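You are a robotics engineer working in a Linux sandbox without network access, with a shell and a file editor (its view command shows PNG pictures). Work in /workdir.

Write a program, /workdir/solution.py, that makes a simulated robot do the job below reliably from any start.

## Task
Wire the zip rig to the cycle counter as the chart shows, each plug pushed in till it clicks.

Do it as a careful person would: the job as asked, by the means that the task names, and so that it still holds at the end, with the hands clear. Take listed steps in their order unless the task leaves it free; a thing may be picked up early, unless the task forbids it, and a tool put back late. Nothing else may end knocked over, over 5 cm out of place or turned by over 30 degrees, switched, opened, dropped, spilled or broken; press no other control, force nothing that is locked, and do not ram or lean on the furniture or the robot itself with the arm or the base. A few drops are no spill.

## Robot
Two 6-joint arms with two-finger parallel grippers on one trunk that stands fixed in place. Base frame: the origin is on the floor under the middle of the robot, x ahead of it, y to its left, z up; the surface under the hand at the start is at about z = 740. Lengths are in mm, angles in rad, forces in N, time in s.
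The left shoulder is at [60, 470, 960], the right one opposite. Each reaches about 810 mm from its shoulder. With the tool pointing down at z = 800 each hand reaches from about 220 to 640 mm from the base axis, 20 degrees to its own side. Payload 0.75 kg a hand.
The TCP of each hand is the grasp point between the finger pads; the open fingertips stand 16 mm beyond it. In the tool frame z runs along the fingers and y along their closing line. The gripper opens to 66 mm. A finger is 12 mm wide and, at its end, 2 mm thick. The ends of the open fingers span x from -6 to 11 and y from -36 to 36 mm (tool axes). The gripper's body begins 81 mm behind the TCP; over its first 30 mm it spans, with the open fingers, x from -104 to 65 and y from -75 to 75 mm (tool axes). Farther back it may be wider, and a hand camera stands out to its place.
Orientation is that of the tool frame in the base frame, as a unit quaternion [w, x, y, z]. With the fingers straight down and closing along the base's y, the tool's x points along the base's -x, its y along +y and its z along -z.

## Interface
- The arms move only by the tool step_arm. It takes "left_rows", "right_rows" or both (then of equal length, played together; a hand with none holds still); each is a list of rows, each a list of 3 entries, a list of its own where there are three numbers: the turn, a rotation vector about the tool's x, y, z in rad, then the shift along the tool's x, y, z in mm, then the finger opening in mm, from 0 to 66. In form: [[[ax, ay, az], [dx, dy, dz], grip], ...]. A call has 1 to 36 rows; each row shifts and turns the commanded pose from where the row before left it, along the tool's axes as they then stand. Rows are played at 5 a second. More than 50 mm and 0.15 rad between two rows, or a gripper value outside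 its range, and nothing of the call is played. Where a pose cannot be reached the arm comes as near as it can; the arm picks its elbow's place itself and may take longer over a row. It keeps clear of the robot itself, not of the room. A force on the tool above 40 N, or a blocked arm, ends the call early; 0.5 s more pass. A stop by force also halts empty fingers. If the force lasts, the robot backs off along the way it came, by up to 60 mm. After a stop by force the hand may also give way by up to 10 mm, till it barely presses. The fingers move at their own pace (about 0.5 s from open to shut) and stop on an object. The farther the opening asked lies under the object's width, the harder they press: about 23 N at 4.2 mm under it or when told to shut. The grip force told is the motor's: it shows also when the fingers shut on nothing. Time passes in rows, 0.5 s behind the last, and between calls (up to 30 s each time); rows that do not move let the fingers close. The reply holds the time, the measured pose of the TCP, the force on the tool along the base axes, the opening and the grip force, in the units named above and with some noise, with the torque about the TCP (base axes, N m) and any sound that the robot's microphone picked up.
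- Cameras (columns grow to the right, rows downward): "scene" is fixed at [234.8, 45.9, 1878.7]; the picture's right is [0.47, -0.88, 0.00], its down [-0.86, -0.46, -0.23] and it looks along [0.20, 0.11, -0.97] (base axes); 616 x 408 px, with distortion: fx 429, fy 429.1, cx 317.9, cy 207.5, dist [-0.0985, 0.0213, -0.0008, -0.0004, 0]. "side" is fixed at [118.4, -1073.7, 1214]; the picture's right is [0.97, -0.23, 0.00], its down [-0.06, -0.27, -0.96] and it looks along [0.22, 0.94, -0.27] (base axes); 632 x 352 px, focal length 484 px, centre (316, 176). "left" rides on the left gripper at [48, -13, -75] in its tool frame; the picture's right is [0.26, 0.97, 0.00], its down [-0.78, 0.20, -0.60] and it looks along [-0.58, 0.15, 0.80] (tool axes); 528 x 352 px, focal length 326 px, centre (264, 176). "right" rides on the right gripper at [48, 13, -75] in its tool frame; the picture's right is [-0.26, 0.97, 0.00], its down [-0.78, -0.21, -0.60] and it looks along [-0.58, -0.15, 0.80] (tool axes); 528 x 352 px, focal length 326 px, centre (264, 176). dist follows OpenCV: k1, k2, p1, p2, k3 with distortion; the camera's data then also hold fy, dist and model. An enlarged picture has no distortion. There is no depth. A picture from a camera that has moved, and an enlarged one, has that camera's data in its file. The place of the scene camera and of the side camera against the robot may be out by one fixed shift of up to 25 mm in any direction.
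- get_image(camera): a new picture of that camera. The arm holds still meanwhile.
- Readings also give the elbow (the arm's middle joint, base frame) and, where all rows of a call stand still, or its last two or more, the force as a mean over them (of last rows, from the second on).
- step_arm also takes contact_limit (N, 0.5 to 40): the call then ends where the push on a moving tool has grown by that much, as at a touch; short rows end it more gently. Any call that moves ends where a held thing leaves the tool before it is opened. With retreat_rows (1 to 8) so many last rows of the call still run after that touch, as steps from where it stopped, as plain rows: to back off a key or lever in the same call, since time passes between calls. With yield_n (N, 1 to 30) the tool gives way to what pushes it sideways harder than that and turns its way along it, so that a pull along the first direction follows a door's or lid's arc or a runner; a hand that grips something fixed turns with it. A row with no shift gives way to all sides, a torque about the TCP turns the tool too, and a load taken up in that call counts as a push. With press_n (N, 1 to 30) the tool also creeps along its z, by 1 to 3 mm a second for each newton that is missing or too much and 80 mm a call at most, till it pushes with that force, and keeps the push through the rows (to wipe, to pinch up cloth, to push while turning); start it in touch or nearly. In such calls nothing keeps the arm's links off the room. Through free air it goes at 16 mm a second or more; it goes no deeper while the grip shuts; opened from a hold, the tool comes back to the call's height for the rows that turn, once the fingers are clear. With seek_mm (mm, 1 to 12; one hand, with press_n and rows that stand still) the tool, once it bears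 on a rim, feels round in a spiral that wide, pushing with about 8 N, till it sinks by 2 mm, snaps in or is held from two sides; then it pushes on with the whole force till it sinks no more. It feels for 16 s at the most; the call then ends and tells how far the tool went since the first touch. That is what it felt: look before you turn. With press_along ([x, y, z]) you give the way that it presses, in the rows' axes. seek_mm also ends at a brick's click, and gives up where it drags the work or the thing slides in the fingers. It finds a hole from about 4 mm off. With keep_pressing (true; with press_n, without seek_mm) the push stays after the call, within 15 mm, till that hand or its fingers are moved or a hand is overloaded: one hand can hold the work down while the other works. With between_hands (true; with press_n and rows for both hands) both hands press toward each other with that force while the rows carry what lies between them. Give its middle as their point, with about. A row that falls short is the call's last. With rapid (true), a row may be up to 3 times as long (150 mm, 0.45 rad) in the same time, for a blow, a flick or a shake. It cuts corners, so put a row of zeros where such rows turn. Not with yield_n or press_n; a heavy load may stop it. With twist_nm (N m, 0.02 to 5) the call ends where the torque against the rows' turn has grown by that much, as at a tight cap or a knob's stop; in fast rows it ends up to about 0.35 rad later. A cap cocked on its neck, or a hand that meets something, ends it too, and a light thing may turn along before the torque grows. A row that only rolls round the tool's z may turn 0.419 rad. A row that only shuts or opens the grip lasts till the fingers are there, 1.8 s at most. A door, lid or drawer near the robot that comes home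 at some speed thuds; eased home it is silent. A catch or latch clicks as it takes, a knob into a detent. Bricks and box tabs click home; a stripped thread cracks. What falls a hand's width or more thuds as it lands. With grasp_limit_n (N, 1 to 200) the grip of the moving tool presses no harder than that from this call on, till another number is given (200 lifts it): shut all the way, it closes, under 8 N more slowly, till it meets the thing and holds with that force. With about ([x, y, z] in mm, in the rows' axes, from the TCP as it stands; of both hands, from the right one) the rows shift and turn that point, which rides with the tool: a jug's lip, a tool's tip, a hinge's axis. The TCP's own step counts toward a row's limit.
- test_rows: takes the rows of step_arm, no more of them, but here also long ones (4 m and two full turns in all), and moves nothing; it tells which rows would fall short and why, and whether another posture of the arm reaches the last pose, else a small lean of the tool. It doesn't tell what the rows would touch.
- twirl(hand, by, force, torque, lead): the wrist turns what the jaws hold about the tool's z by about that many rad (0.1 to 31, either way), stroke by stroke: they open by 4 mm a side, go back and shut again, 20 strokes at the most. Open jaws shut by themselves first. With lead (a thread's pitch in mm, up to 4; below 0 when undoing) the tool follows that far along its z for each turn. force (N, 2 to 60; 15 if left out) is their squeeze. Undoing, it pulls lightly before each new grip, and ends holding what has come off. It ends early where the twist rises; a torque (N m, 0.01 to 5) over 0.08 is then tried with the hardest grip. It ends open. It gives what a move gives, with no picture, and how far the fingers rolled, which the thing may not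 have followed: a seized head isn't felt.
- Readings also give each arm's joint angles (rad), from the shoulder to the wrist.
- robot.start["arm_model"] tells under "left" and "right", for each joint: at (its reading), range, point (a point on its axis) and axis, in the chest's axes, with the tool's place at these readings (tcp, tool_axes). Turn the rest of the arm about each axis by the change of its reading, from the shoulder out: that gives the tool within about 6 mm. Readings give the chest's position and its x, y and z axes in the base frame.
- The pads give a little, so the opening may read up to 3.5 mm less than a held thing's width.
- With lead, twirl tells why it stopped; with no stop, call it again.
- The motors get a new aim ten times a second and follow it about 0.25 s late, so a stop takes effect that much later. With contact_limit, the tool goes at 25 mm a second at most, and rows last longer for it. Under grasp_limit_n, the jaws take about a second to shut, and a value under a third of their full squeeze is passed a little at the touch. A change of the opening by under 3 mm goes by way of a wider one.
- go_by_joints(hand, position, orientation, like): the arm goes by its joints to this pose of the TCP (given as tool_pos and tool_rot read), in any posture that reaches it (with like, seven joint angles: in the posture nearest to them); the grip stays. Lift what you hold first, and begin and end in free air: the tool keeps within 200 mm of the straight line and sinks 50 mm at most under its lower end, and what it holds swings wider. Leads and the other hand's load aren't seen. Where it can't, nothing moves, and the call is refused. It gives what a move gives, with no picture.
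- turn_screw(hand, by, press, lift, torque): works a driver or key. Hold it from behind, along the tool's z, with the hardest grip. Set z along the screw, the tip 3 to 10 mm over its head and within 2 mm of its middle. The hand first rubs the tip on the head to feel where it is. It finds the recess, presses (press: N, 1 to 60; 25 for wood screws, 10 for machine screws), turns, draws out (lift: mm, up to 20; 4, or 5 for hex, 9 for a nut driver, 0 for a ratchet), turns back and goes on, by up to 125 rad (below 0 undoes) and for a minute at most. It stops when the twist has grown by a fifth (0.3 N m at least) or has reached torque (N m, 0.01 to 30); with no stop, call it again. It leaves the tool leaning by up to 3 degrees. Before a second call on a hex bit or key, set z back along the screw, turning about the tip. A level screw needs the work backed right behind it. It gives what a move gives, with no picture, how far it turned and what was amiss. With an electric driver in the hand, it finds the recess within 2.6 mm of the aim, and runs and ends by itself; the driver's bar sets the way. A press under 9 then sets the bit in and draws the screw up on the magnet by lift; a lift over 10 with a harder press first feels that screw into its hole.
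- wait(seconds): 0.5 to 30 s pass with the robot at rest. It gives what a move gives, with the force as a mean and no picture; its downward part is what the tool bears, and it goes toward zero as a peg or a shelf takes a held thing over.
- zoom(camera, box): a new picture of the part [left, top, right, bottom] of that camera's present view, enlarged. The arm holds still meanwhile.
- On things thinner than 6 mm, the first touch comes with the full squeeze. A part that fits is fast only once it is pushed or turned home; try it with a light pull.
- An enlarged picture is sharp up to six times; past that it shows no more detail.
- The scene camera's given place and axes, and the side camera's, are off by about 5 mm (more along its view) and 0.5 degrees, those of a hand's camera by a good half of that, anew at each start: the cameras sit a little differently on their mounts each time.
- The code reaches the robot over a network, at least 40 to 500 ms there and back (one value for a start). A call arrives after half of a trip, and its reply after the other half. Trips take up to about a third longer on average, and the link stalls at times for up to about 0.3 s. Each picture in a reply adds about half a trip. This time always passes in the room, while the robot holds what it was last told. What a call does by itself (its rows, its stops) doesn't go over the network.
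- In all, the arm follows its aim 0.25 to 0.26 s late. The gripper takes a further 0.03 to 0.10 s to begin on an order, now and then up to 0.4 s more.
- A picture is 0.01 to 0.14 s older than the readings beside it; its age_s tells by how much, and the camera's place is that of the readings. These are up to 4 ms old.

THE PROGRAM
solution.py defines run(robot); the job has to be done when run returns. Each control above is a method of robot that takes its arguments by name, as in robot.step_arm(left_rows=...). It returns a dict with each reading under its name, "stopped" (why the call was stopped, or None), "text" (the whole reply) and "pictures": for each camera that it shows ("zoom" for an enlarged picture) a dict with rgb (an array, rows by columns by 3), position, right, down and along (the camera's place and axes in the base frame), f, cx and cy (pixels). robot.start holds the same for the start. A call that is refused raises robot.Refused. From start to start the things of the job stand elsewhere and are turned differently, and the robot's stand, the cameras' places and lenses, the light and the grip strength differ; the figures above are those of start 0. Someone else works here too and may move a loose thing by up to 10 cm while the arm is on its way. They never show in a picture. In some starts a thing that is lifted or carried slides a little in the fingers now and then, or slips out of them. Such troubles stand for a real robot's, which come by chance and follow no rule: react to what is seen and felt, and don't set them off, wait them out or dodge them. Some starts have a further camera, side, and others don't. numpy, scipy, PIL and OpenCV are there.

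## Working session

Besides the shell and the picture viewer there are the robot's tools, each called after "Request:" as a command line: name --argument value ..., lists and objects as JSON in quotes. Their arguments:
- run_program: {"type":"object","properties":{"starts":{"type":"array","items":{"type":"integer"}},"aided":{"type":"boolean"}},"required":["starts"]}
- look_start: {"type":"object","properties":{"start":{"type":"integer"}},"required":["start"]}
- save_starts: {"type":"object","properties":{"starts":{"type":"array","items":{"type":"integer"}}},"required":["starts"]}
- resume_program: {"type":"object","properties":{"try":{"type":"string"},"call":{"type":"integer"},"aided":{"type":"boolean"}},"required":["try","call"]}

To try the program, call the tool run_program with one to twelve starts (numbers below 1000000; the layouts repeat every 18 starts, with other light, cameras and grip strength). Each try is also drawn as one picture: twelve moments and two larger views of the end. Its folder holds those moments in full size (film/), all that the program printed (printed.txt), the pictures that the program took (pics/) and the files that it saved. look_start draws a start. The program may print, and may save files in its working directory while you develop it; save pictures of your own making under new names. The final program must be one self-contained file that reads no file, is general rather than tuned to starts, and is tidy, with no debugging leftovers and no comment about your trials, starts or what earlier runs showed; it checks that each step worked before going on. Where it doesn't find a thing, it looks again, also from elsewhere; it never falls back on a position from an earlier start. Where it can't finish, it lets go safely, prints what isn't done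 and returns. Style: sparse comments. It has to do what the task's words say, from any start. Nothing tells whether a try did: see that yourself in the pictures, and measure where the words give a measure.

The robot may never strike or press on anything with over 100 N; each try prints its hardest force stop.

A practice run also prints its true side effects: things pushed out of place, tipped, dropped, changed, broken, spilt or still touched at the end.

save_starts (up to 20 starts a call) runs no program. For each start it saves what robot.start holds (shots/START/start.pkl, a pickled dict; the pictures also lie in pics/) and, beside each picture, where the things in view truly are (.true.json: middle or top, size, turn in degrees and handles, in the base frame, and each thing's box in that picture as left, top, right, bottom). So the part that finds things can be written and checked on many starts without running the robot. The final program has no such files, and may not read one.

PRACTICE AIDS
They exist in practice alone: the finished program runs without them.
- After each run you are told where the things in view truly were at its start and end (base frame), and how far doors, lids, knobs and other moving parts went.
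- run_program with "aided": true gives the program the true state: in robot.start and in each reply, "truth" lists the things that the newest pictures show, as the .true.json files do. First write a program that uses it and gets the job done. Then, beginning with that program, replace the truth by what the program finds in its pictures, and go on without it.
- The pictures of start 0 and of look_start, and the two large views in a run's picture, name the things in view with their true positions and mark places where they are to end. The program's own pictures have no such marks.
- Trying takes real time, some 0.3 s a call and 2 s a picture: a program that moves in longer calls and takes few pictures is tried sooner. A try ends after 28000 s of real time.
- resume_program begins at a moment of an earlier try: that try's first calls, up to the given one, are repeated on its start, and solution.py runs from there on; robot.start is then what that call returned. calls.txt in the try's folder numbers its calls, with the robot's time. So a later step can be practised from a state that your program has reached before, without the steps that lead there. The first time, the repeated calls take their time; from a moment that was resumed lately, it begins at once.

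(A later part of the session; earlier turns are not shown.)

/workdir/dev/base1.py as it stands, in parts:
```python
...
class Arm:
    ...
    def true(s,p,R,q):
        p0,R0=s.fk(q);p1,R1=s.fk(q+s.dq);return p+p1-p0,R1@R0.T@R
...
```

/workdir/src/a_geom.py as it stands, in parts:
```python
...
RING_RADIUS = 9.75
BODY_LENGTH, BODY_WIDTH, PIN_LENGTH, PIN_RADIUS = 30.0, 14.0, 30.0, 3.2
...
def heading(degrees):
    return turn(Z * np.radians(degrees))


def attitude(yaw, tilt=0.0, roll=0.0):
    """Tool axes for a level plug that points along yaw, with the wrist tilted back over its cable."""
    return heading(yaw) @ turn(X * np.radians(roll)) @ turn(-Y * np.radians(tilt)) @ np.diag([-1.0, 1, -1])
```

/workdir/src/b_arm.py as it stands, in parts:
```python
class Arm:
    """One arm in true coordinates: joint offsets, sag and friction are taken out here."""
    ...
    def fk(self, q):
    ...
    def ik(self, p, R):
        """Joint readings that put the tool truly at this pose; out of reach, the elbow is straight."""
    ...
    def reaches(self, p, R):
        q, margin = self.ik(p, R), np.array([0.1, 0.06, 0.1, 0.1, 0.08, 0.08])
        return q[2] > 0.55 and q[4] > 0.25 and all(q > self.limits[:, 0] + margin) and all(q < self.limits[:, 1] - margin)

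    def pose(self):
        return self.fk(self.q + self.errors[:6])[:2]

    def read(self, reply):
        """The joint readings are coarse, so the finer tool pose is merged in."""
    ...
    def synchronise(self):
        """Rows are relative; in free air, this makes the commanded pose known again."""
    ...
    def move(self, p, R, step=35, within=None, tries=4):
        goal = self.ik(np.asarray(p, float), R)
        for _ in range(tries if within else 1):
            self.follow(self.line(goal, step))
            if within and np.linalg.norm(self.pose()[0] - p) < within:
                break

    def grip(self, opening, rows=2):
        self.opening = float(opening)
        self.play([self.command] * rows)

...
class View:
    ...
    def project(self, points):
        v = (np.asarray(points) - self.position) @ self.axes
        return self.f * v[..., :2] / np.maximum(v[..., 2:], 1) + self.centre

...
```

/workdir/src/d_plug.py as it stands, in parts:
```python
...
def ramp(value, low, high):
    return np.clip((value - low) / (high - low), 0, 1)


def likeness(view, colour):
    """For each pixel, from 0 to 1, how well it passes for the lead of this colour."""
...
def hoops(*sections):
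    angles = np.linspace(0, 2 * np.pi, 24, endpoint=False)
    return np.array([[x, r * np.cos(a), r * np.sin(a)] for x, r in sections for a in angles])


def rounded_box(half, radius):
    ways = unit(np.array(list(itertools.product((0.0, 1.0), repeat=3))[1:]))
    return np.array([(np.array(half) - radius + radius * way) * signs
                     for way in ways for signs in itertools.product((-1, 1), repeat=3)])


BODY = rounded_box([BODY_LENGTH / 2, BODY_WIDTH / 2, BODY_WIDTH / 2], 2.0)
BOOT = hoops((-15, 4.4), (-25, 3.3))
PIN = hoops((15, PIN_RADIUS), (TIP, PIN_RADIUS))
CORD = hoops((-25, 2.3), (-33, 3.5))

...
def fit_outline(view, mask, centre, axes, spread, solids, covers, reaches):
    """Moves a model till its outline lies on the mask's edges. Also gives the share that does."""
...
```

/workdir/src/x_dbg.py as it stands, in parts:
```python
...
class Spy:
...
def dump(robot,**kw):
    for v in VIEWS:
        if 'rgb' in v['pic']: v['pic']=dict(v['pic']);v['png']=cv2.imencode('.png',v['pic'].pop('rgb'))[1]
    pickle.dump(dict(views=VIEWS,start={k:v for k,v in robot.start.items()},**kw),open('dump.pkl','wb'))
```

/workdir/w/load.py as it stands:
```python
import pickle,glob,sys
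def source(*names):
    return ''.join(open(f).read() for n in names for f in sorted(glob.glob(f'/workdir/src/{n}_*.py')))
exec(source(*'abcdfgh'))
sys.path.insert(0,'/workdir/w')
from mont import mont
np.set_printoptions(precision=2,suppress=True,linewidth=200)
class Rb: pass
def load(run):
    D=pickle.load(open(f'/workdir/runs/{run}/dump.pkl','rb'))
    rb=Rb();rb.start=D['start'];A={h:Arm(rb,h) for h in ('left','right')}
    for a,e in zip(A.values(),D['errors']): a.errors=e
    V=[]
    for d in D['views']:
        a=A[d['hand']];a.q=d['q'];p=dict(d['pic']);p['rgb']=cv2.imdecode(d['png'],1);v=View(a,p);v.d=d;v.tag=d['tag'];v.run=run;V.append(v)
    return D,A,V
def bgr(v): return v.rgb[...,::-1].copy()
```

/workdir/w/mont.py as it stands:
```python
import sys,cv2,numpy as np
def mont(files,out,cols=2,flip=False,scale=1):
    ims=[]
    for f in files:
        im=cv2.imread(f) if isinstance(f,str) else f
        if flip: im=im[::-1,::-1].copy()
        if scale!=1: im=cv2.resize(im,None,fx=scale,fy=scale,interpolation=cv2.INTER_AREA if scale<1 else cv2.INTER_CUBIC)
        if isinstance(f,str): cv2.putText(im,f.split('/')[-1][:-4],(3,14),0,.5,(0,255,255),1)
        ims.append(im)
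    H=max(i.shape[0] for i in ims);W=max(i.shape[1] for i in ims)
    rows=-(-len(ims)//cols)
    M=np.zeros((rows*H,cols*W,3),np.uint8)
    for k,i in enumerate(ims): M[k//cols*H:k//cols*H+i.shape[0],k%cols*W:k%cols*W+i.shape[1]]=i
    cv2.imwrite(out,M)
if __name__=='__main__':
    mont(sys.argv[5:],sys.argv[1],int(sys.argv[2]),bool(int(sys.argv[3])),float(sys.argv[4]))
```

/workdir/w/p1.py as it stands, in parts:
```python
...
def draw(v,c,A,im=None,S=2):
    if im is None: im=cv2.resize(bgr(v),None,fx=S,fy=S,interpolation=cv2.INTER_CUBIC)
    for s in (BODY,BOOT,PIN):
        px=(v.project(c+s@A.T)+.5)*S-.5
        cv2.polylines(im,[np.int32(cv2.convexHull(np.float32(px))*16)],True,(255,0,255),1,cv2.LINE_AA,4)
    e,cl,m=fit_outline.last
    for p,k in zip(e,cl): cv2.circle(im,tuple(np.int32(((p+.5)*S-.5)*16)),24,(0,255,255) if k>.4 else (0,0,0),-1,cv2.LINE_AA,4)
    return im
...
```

```bash
cd /workdir; python3 - <<'E'
s=open('src/d_plug.py').read()
s=s.replace("BODY = rounded_box([BODY_LENGTH / 2, BODY_WIDTH / 2, BODY_WIDTH / 2], 2.0)","BODY = rounded_box([14.85, 6.85, 6.85], 2.65)")
s=s.replace("BOOT = hoops((-15, 4.4), (-25, 3.3))","BOOT = hoops((-14.85, 4.4), (-24.75, 3.0))")
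s=s.replace("CORD = hoops((-25, 2.3), (-33, 3.5))","CORD = hoops((-25, 2.0), (-33, 3.5))\nRING = hoops((0, RING_RADIUS))")
s=s.replace("np.linspace(0, 2 * np.pi, 24, endpoint=False)","np.linspace(0, 2 * np.pi, 48, endpoint=False)")
open('src/d_plug.py','w').write(s)
E
cat > w/p4.py <<'E'
exec(open('/workdir/w/p1.py').read().split("if __name__")[0])
ims=[]
for r in ('018_start1','018_start6','018_start12'):
    D,A,V=load(r)
    for v in V:
        if v.tag.startswith('hand') and v.d['width']>5:
            c=v.tag[5:];t=time.time()
            c0=v.tcp+v.tool@v.d['g'];A0=v.tool@attitude(0,v.d['tilt']).T
            p,R,s=max((fit_outline(v,likeness(v,c),c0+A0@[dx,0,0],A0,np.array([5,1,5,.03,.2,.03]),[BODY,BOOT],[PIN,CORD],(6,4,2,1,.6)) for dx in (8,0)),key=lambda t:t[2])
            p,R,s=fit_outline(v,likeness(v,c),p,R,np.array([5,1,5,.03,.2,.03]),[BODY,BOOT],[PIN,CORD],(1,.6))
            tr=[t for t in v.d['truth'] if t[0]==c and t[1][2]>765][0]
            im=draw(v,p,R)
            so=v.d['sock'];P=heading(D['panels'][0][2])
            g=np.float32(v.rgb[...,0]);u=np.int32(v.project(so));pt=g[max(0,u[1]-70):u[1]+70,u[0]-70:u[0]+70]
            lo,hi=np.percentile(pt,[25,85]);m=ramp(g,lo+.35*(hi-lo),lo+.65*(hi-lo))
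            cov=[(p+S@R.T-so)@P for S in (PIN,BODY)]
            q0,_,s0=fit_outline(v,m,so,P,np.array([.05,3,3,1e-3,1e-3,1e-3]),[RING],cov,(3,2,1,.6))
            q,_,s1=fit_outline(v,m,so,P,np.array([5,3,3,1e-3,1e-3,1e-3]),[RING],cov,(3,2,1,.6))
            for e,k in zip(*fit_outline.last[:2]): cv2.circle(im,tuple(np.int32(((e+.5)*2-.5)*16)),24,(0,0,255) if k>.4 else (0,0,0),-1,cv2.LINE_AA,4)
            print(r[4:],v.d['hand'],c,round(s,2),'lat %.1f'%(A0.T@(p-c0))[1],'dz %.1f'%((p+10*R[:,0])[2]-tr[1][2]),'pitch %.1f'%np.degrees(np.arcsin(R[2,0])),tr[3],'ring',q0-so,q-so,round(s1,2))
            ims.append(im[:,260:800])
mont(ims[:8],'w/m.png',4);mont(ims[8:],'w/m2.png',4)
E
python3 w/p4.py
```

```text
start1 right green 0.78 lat -0.8 dz 0.1 pitch 0.1 90 ring [-0.    0.26 -0.19] [13.4  -1.62 -4.48] 0.51
start1 right orange 0.86 lat -0.7 dz 1.0 pitch -2.4 90 ring [ 0.    0.2  -0.26] [ 7.48 -0.85 -4.59] 0.79
start1 right red 0.74 lat -0.9 dz -1.1 pitch 2.4 91 ring [ 0.    0.17 -0.46] [ 9.72 -1.24 -3.58] 0.6
start6 left white 0.91 lat 0.1 dz 0.3 pitch -0.7 90 ring [ 0.01  0.66 -0.54] [ 9.5   2.15 -3.87] 0.52
start6 left yellow 0.99 lat 0.2 dz 0.5 pitch -0.8 90 ring [ 0.02  0.71 -0.78] [ 1.97  0.99 -1.85] 0.82
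start6 left green 0.85 lat 0.4 dz -0.3 pitch 4.0 95 ring [ 0.01  0.66 -0.5 ] [ 8.18  1.97 -3.42] 0.58
start6 right white 0.81 lat 0.3 dz -1.2 pitch -0.2 88 ring [ 0.    0.06 -0.07] [ 3.13 -0.58 -1.14] 0.65
start6 right yellow 0.85 lat 0.7 dz -1.4 pitch 1.5 90 ring [-0.   -0.26 -0.01] [11.53 -1.57 -6.68] 0.41
start6 right orange 0.86 lat 1.2 dz -0.6 pitch 0.6 91 ring [ 0.    0.07 -0.1 ] [ 7.34 -1.37 -2.55] 0.65
start12 left white 0.8 lat 0.7 dz 0.1 pitch 1.3 91 ring [ 0.    0.04 -0.39] [ 1.88  0.36 -1.06] 0.55
start12 left yellow 0.92 lat 0.5 dz -0.7 pitch 2.8 93 ring [ 0.   -0.01 -0.16] [14.74  2.91 -7.83] 0.49
start12 left orange 0.9 lat 0.9 dz -1.1 pitch -0.5 89 ring [ 0.    0.14 -0.53] [ 2.54  0.56 -1.39] 0.59
start12 right white 0.62 lat 1.1 dz -0.7 pitch 0.5 91 ring [ 0.   -0.19 -0.35] [ 2.51 -0.5  -1.17] 0.91
start12 right green 0.81 lat 1.2 dz -0.0 pitch -1.7 90 ring [ 0.01 -0.33 -0.02] [ 2.71 -0.62 -1.61] 0.86
start12 right orange 0.89 lat 0.5 dz -0.0 pitch -0.5 90 ring [ 0.   -0.49 -0.26] [ 3.42 -0.95 -1.36] 0.79
```

View /workdir/w/m2.png

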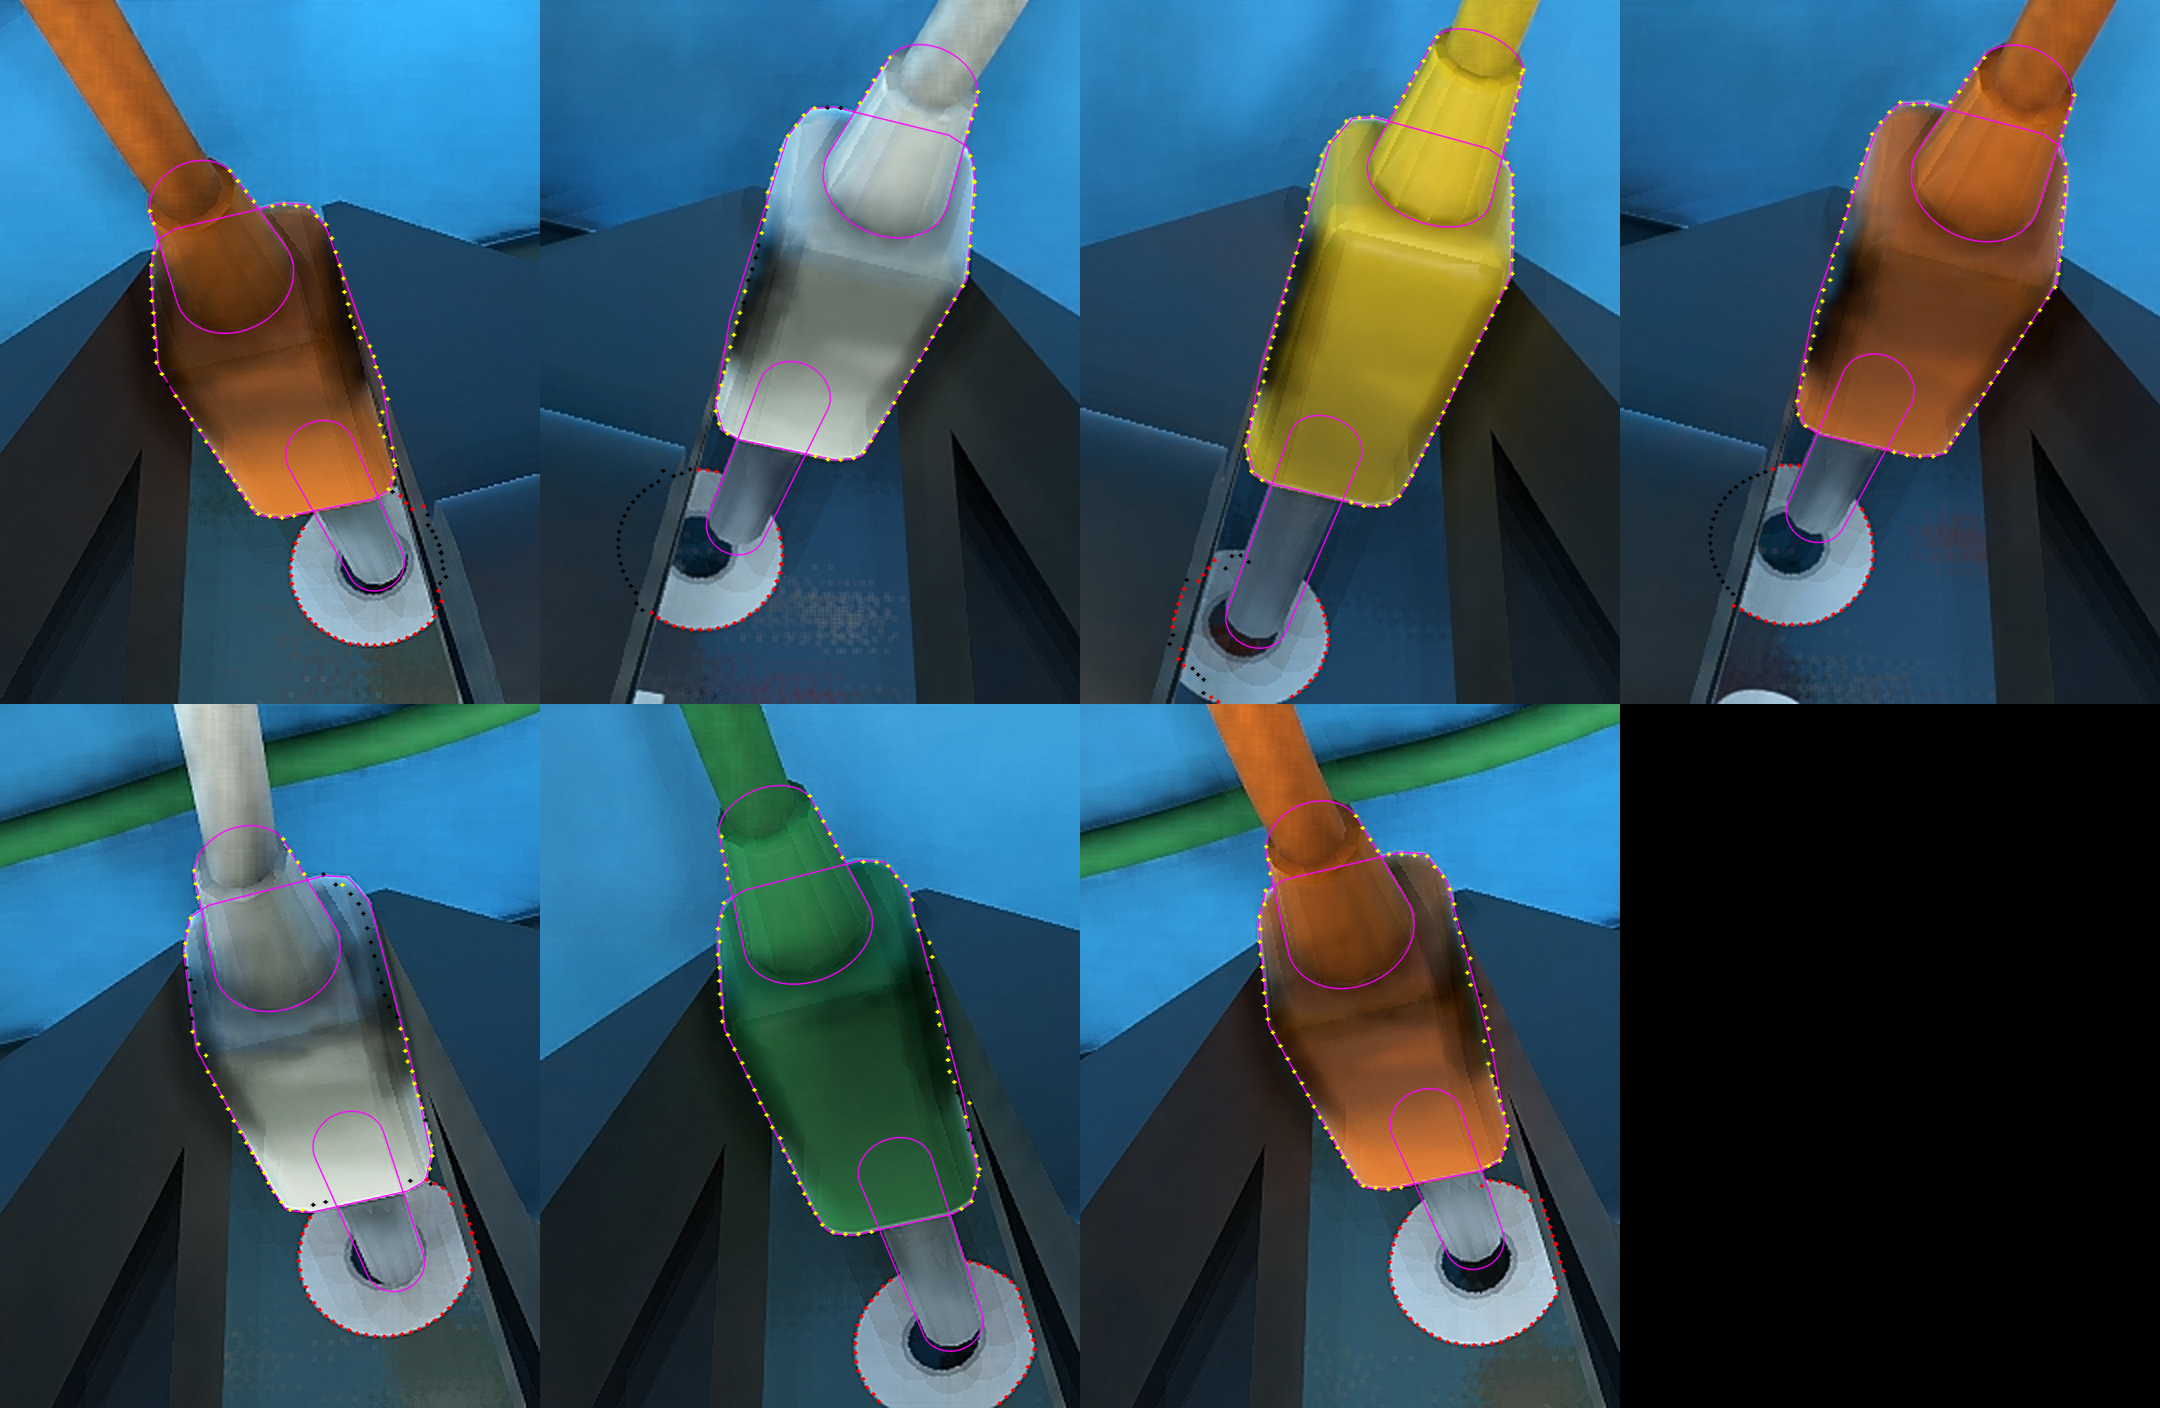

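```bash
cd /workdir; cat > src/e13.py <<'E'
def run(robot):
    robot=Spy(robot)
    L,R=arms=[Arm(robot,'left'),Arm(robot,'right')]
    for a in arms: a.move([280,420*a.side,1010],attitude(0),step=45);a.synchronise()
    out=[]
    for yaw,w in ((0,24),(-90,24),(-90,14),(-45,24)):
        R.opening=w;R.move([400,-400,900],attitude(yaw),within=2);R.grip(w)
        pic=robot.get_image(camera='side')['pictures']['side']
        v=(R.pose()[0]+[0,0,90]-pic['position'])@np.column_stack([pic[k] for k in ('right','down','along')]);u=pic['f']*v[:2]/v[2]+[pic['cx'],pic['cy']]
        z=robot.zoom(camera='side',box=[int(u[0]-180),max(0,int(u[1]-100)),int(u[0]+180),max(0,int(u[1]-100))+200])['pictures']['zoom']
        out.append((z,R.pose(),w))
    pickle.dump(out,open('g.pkl','wb'))
E
cat src/a_geom.py src/b_arm.py src/c_panel.py src/x_dbg.py src/e13.py > solution.py
```

```text
(no output)
```

Request:
run_program --starts '[0]'

```text
start 0: the program ran to its end; ended at 35 s after 26 calls; force stops 0; side effects: none; picture: runs/019_start0/film.png
truly, at the start (base frame, mm): red lead middle [449.0, 62.0, 744.0]; red plug middle [402.0, 390.0, 747.0], turned 9.0 degrees; red plug middle [505.0, -265.0, 747.0], turned -171.0 degrees; yellow lead middle [342.0, 285.0, 743.0]; yellow plug middle [388.0, 615.0, 747.0], turned -8.0 degrees; yellow plug middle [298.0, -45.0, 747.0], turned 173.0 degrees; green lead middle [455.0, 216.0, 743.0]; green plug middle [451.0, 545.0, 747.0], turned 3.0 degrees; green plug middle [432.0, -114.0, 747.0], turned -174.0 degrees; white lead middle [303.0, 101.0, 743.0]; white plug middle [258.0, 430.0, 747.0], turned 8.0 degrees; white plug middle [349.0, -229.0, 747.0], turned -172.0 degrees; orange lead middle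 [508.0, 246.0, 743.0]; orange plug middle [529.0, 578.0, 747.0], turned -4.0 degrees; orange plug middle [522.0, -85.0, 747.0], turned -171.0 degrees
truly, at the end (base frame, mm): red lead middle [449.0, 62.0, 744.0]; red plug middle [402.0, 390.0, 747.0], turned 9.0 degrees; red plug middle [505.0, -265.0, 747.0], turned -171.0 degrees; yellow lead middle [342.0, 285.0, 743.0]; yellow plug middle [388.0, 615.0, 747.0], turned -8.0 degrees; yellow plug middle [298.0, -45.0, 747.0], turned 173.0 degrees; green lead middle [455.0, 216.0, 743.0]; green plug middle [451.0, 545.0, 747.0], turned 3.0 degrees; green plug middle [432.0, -114.0, 747.0], turned -174.0 degrees; white lead middle [303.0, 101.0, 743.0]; white plug middle [258.0, 430.0, 747.0], turned 8.0 degrees; white plug middle [349.0, -229.0, 747.0], turned -172.0 degrees; orange lead middle [508.0, 246.0, 743.0]; orange plug middle [529.0, 578.0, 747.0], turned -4.0 degrees; orange plug middle [522.0, -85.0, 747.0], turned -171.0 degrees
```

```bash
cd /workdir; cat > w/g1.py <<'E'
exec(open('/workdir/w/load.py').read())
out=pickle.load(open('runs/019_start0/g.pkl','rb'));ims=[]
for z,(p,R),w in out:
    S=1.6;im=cv2.resize(z['rgb'][...,::-1],None,fx=S,fy=S,interpolation=cv2.INTER_CUBIC)
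    im=np.uint8(255*(im/255.)**.55)
    A=np.column_stack([z[k] for k in ('right','down','along')])
    def pr(t):
        v=(p+R@np.array(t,float)-z['position'])@A;return tuple(np.int32((z['f']*v[:2]/v[2]+[z['cx'],z['cy']])*S))
    ax=0 if abs(R[0,0])>.8 else 1
    for a in range(-100,101,25):
        for b in range(25,-226,-25):
            t=[0,0,b];t[ax]=a;cv2.circle(im,pr(t),3 if (a,b)==(0,0) else 1,(0,0,255) if a%50==0 and b%50==0 else (0,255,255),-1)
    ims.append(im)
mont(ims,'w/m.png',2)
E
python3 w/g1.py
```

```text
(no output)
```

View /workdir/w/m.png

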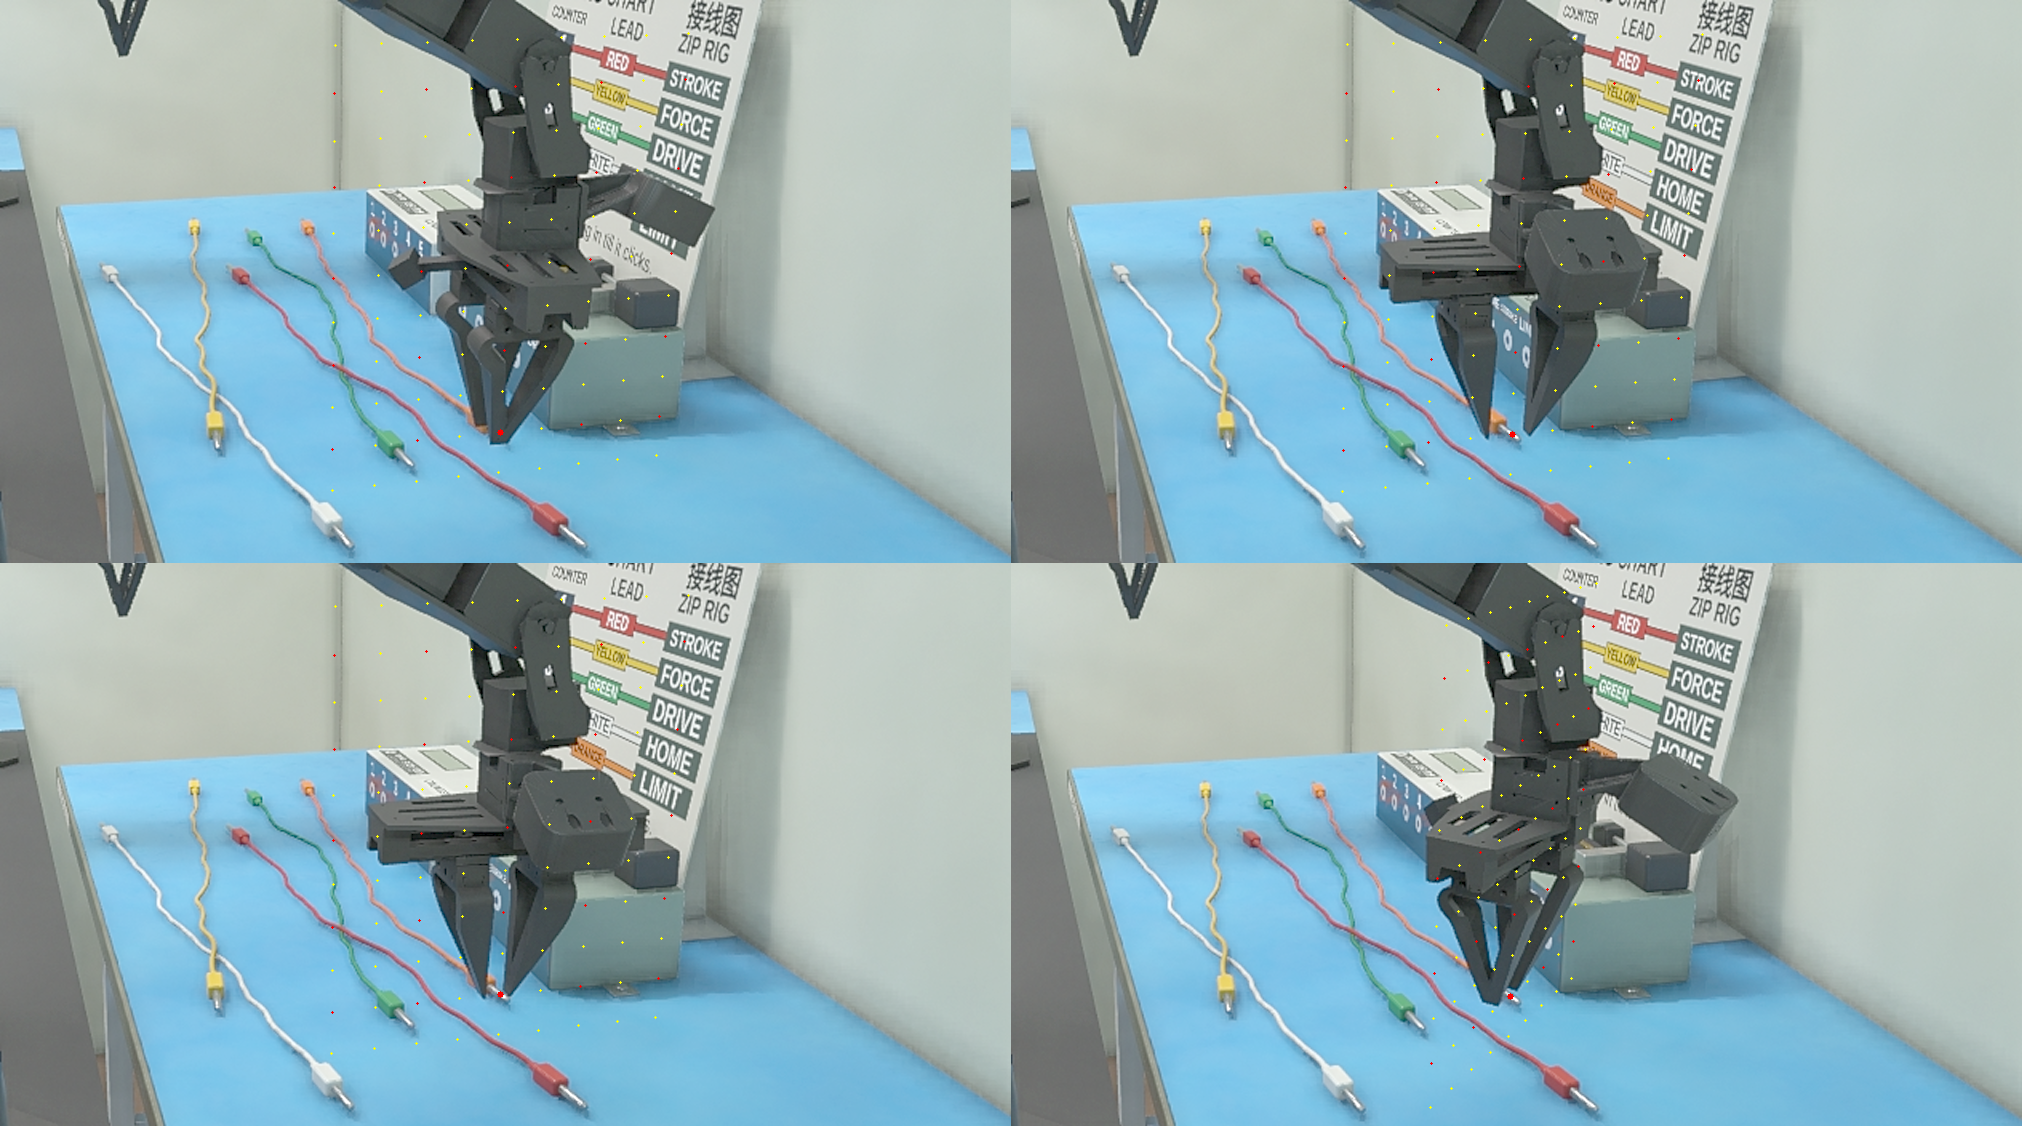

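```bash
cd /workdir; cat > w/r1.py <<'E'
exec(open('/workdir/w/load.py').read())
D,A,V=load('018_start6')
a=A['left'];a.errors=np.zeros(12)
print(a.limits.T)
print('upper,fore,hand',[np.linalg.norm(d) for d in (a.points[2]-a.points[1],a.points[4]-a.points[2],a.tcp-a.points[4])])
for x in (515,550,580):
  for tilt in (20,30,40):
    row=[]
    for roll in (0,10,20,25,30,35,45):
        R=attitude(0,tilt,-roll)
        ys=[y for y in range(-150,470,5) if all(a.reaches(np.array([x-d,y,780])-R@[1,0,13],R) for d in (13,80))]
        row.append((roll,min(ys),max(ys)) if ys else None)
    print(x,tilt,row)
for x,y,tilt,roll in ((565,0,30,25),(565,0,40,25),(565,100,30,0),(565,100,30,25),(500,0,30,25),(565,420,20,0),(500,420,20,0),(565,250,30,0)):
    R=attitude(0,tilt,-roll);q=a.ik(np.array([x,y,780.])-R@[1,0,13],R);J=a.fk(q)[2]
    tau=J[:3].T@X*15
    print(x,y,tilt,roll,'q',q,'defl',tau/a.STIFFNESS,'mm',J[:3]@(tau/a.STIFFNESS))
E
python3 w/r1.py; python3 - <<'E'
import json,glob
for s in range(18):
    T={}
    for f in glob.glob(f'/workdir/shots/{s}/pics/*.true.json'):
        d=json.load(open(f));d=d if isinstance(d,list) else d.get('things',d)
        for t in d:
            if not t['name'].endswith('lead'): T[t['name'],tuple(t.get('centre',[0,0]))[1]>100]=t
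    print(s,[(k[0][0],k[1]*1,*map(int,t['centre'][:2])) if k[0].endswith('plug') else (k[0],t.get('centre')) for k,t in sorted(T.items(),key=lambda kt:kt[0][::-1])])
E
```

```text
[[-3.05 -1.82  0.03 -3.05 -1.83 -3.05]
 [ 3.05  1.22  3.11  3.05  2.2   3.05]]
upper,fore,hand [np.float64(305.83358219790057), np.float64(299.9634311045265), np.float64(199.73289663948705)]
515 20 [(0, 5, 410), (10, -30, 465), (20, -60, 465), (25, -75, 465), (30, -85, 465), (35, -100, 465), (45, 20, 465)]
515 30 [(0, -15, 320), (10, -45, 195), (20, -75, 465), (25, -90, 465), (30, -100, 465), (35, -110, 465), (45, 60, 465)]
515 40 [(0, -30, 400), (10, -55, 465), (20, -80, 465), (25, -95, 465), (30, -105, 465), (35, -110, 465), (45, -125, 465)]
550 20 [(0, 35, 465), (10, 0, 465), (20, -30, 465), (25, -45, 465), (30, -55, 465), (35, -70, 465), (45, 10, 465)]
550 30 [(0, 10, 320), (10, -20, 200), (20, -50, 465), (25, -60, 465), (30, -75, 465), (35, -85, 465), (45, 75, 465)]
550 40 [(0, -5, 330), (10, -35, 210), (20, -60, 465), (25, -70, 465), (30, -80, 465), (35, -90, 465), (45, 180, 465)]
580 20 [(0, 65, 465), (10, 30, 465), (20, 0, 465), (25, -15, 465), (30, -25, 465), (35, -35, 465), (45, -55, 465)]
580 30 [(0, 35, 325), (10, 5, 210), (20, -25, 465), (25, -35, 465), (30, -50, 465), (35, -60, 465), (45, 75, 465)]
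580 40 [(0, 15, 315), (10, -10, 200), (20, -35, 465), (25, -45, 465), (30, -55, 465), (35, -65, 465), (45, 155, 465)]
565 0 30 25 q [ 0.78  1.01  0.98 -0.19  0.5   1.03] defl [-0.11 -0.   -0.01 -0.07 -0.02  0.  ] mm [58.88 52.45 10.3 ]
565 0 40 25 q [ 0.83  0.99  1.09 -0.74  0.38  1.59] defl [-0.11 -0.   -0.01 -0.05  0.    0.  ] mm [55.25 52.25  8.63]
565 100 30 0 q [ 0.75  0.92  1.1  -0.5   0.79  1.04] defl [-0.09 -0.   -0.01 -0.1  -0.02  0.  ] mm [46.75 43.39 13.38]
565 100 30 25 q [0.63 0.79 1.42 0.   0.26 0.74] defl [-0.08 -0.01 -0.01 -0.03 -0.03  0.  ] mm [39.6  37.39 11.47]
500 0 30 25 q [ 0.86  0.85  1.3  -0.41  0.36  1.32] defl [-0.11 -0.   -0.01 -0.06 -0.01  0.  ] mm [56.03 43.75  8.45]
565 420 20 0 q [ 0.11  0.57  1.73 -0.08  0.5   0.18] defl [-0.01 -0.01 -0.02 -0.02 -0.05  0.  ] mm [16.92  4.67 11.28]
500 420 20 0 q [ 0.13  0.42  2.01 -0.13  0.36  0.25] defl [-0.01 -0.01 -0.02 -0.02 -0.05  0.  ] mm [17.65  2.69 10.59]
565 250 30 0 q [ 0.5   0.65  1.63 -0.58  0.45  0.98] defl [-0.05 -0.01 -0.01 -0.06 -0.02  0.  ] mm [22.67 21.24 10.97]
0 [('g', 0, 432, -114), ('o', 0, 522, -85), ('r', 0, 505, -265), ('w', 0, 349, -229), ('y', 0, 298, -45), ('g', 1, 451, 545), ('o', 1, 529, 578), ('r', 1, 402, 390), ('w', 1, 258, 430), ('y', 1, 388, 615)]
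1 [('g', 0, 400, -288), ('o', 0, 350, -380), ('r', 0, 325, -276), ('w', 0, 268, -207), ('y', 0, 227, -362), ('g', 1, 492, 372), ('o', 1, 409, 283), ('r', 1, 354, 389), ('w', 1, 393, 438), ('y', 1, 198, 303)]
2 [('g', 0, 475, -257), ('o', 0, 298, -183), ('r', 0, 339, -174), ('w', 0, 256, -267), ('y', 0, 244, -171), ('g', 1, 469, 409), ('o', 1, 423, 455), ('r', 1, 323, 483), ('w', 1, 308, 397), ('y', 1, 229, 495)]
3 [('g', 0, 333, -232), ('o', 0, 542, -253), ('r', 0, 336, -120), ('w', 0, 211, -143), ('y', 0, 215, -274), ('g', 1, 388, 432), ('o', 1, 458, 408), ('r', 1, 345, 546), ('w', 1, 266, 521), ('y', 1, 277, 390)]
4 [('g', 0, 346, -427), ('o', 0, 499, -388), ('r', 0, 331, -236), ('w', 0, 295, -320), ('y', 0, 291, -425), ('g', 1, 366, 238), ('o', 1, 416, 272), ('r', 1, 335, 430), ('w', 1, 257, 344), ('y', 1, 226, 237)]
5 [('g', 0, 423, -204), ('o', 0, 497, -288), ('r', 0, 351, -210), ('w', 0, 339, -368), ('y', 0, 201, -286), ('g', 1, 371, 448), ('o', 1, 439, 376), ('r', 1, 326, 455), ('w', 1, 462, 286), ('y', 1, 242, 378)]
6 [('g', 0, 528, -207), ('o', 0, 420, -238), ('r', 0, 397, -133), ('w', 0, 366, -127), ('y', 0, 344, -245), ('g', 1, 518, 459), ('o', 1, 364, 416), ('r', 1, 374, 530), ('w', 1, 343, 538), ('y', 1, 318, 420)]
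7 [('g', 0, 479, -363), ('o', 0, 536, -320), ('r', 0, 475, -146), ('w', 0, 355, -231), ('y', 0, 254, -245), ('g', 1, 367, 294), ('o', 1, 498, 339), ('r', 1, 423, 518), ('w', 1, 321, 434), ('y', 1, 203, 419)]
8 [('g', 0, 515, -299), ('o', 0, 442, -215), ('r', 0, 473, -321), ('w', 0, 301, -187), ('y', 0, 303, -348), ('g', 1, 488, 366), ('o', 1, 380, 445), ('r', 1, 345, 322), ('w', 1, 279, 479), ('y', 1, 227, 314)]
9 [('g', 0, 520, -195), ('o', 0, 512, -100), ('r', 0, 398, -183), ('w', 0, 382, -284), ('y', 0, 259, -221), ('g', 1, 539, 467), ('o', 1, 570, 555), ('r', 1, 407, 483), ('w', 1, 367, 382), ('y', 1, 257, 445)]
10 [('g', 0, 276, -295), ('o', 0, 436, -201), ('r', 0, 341, -158), ('w', 0, 281, -161), ('y', 0, 220, -113), ('g', 1, 288, 332), ('o', 1, 428, 465), ('r', 1, 351, 508), ('w', 1, 312, 497), ('y', 1, 255, 552)]
11 [('g', 0, 325, -240), ('o', 0, 519, -260), ('r', 0, 307, -329), ('w', 0, 281, -217), ('y', 0, 242, -249), ('g', 1, 345, 419), ('o', 1, 453, 403), ('r', 1, 396, 322), ('w', 1, 287, 449), ('y', 1, 211, 416)]
12 [('g', 0, 511, -323), ('o', 0, 410, -278), ('r', 0, 461, -375), ('w', 0, 376, -194), ('y', 0, 255, -160), ('g', 1, 303, 296), ('o', 1, 447, 385), ('r', 1, 336, 262), ('w', 1, 397, 470), ('y', 1, 317, 503)]
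13 [('g', 0, 359, -289), ('o', 0, 446, -246), ('r', 0, 297, -426), ('y', 0, 213, -432), ('g', 1, 362, 377), ('o', 1, 469, 420), ('r', 1, 331, 239), ('w', 1, 210, 329), ('y', 1, 206, 234)]
14 [('g', 0, 464, -99), ('o', 0, 431, -275), ('r', 0, 301, -303), ('w', 0, 258, -183), ('y', 0, 239, -235), ('g', 1, 420, 563), ('o', 1, 458, 390), ('r', 1, 299, 345), ('w', 1, 321, 472), ('y', 1, 256, 431)]
15 [('g', 0, 490, -142), ('o', 0, 341, -298), ('r', 0, 380, -371), ('w', 0, 208, -270), ('y', 0, 277, -383), ('g', 1, 494, 524), ('o', 1, 442, 358), ('r', 1, 334, 286), ('w', 1, 301, 378), ('y', 1, 213, 279)]
16 [('g', 0, 495, -286), ('o', 0, 418, -327), ('w', 0, 276, -201), ('y', 0, 200, -211), ('g', 1, 474, 379), ('o', 1, 432, 339), ('r', 1, 310, 309), ('w', 1, 368, 459), ('y', 1, 258, 451)]
17 [('g', 0, 337, -268), ('o', 0, 477, -194), ('r', 0, 325, -144), ('w', 0, 381, -66), ('y', 0, 206, -171), ('g', 1, 404, 379), ('o', 1, 496, 472), ('r', 1, 334, 521), ('w', 1, 387, 600), ('y', 1, 233, 494)]
```

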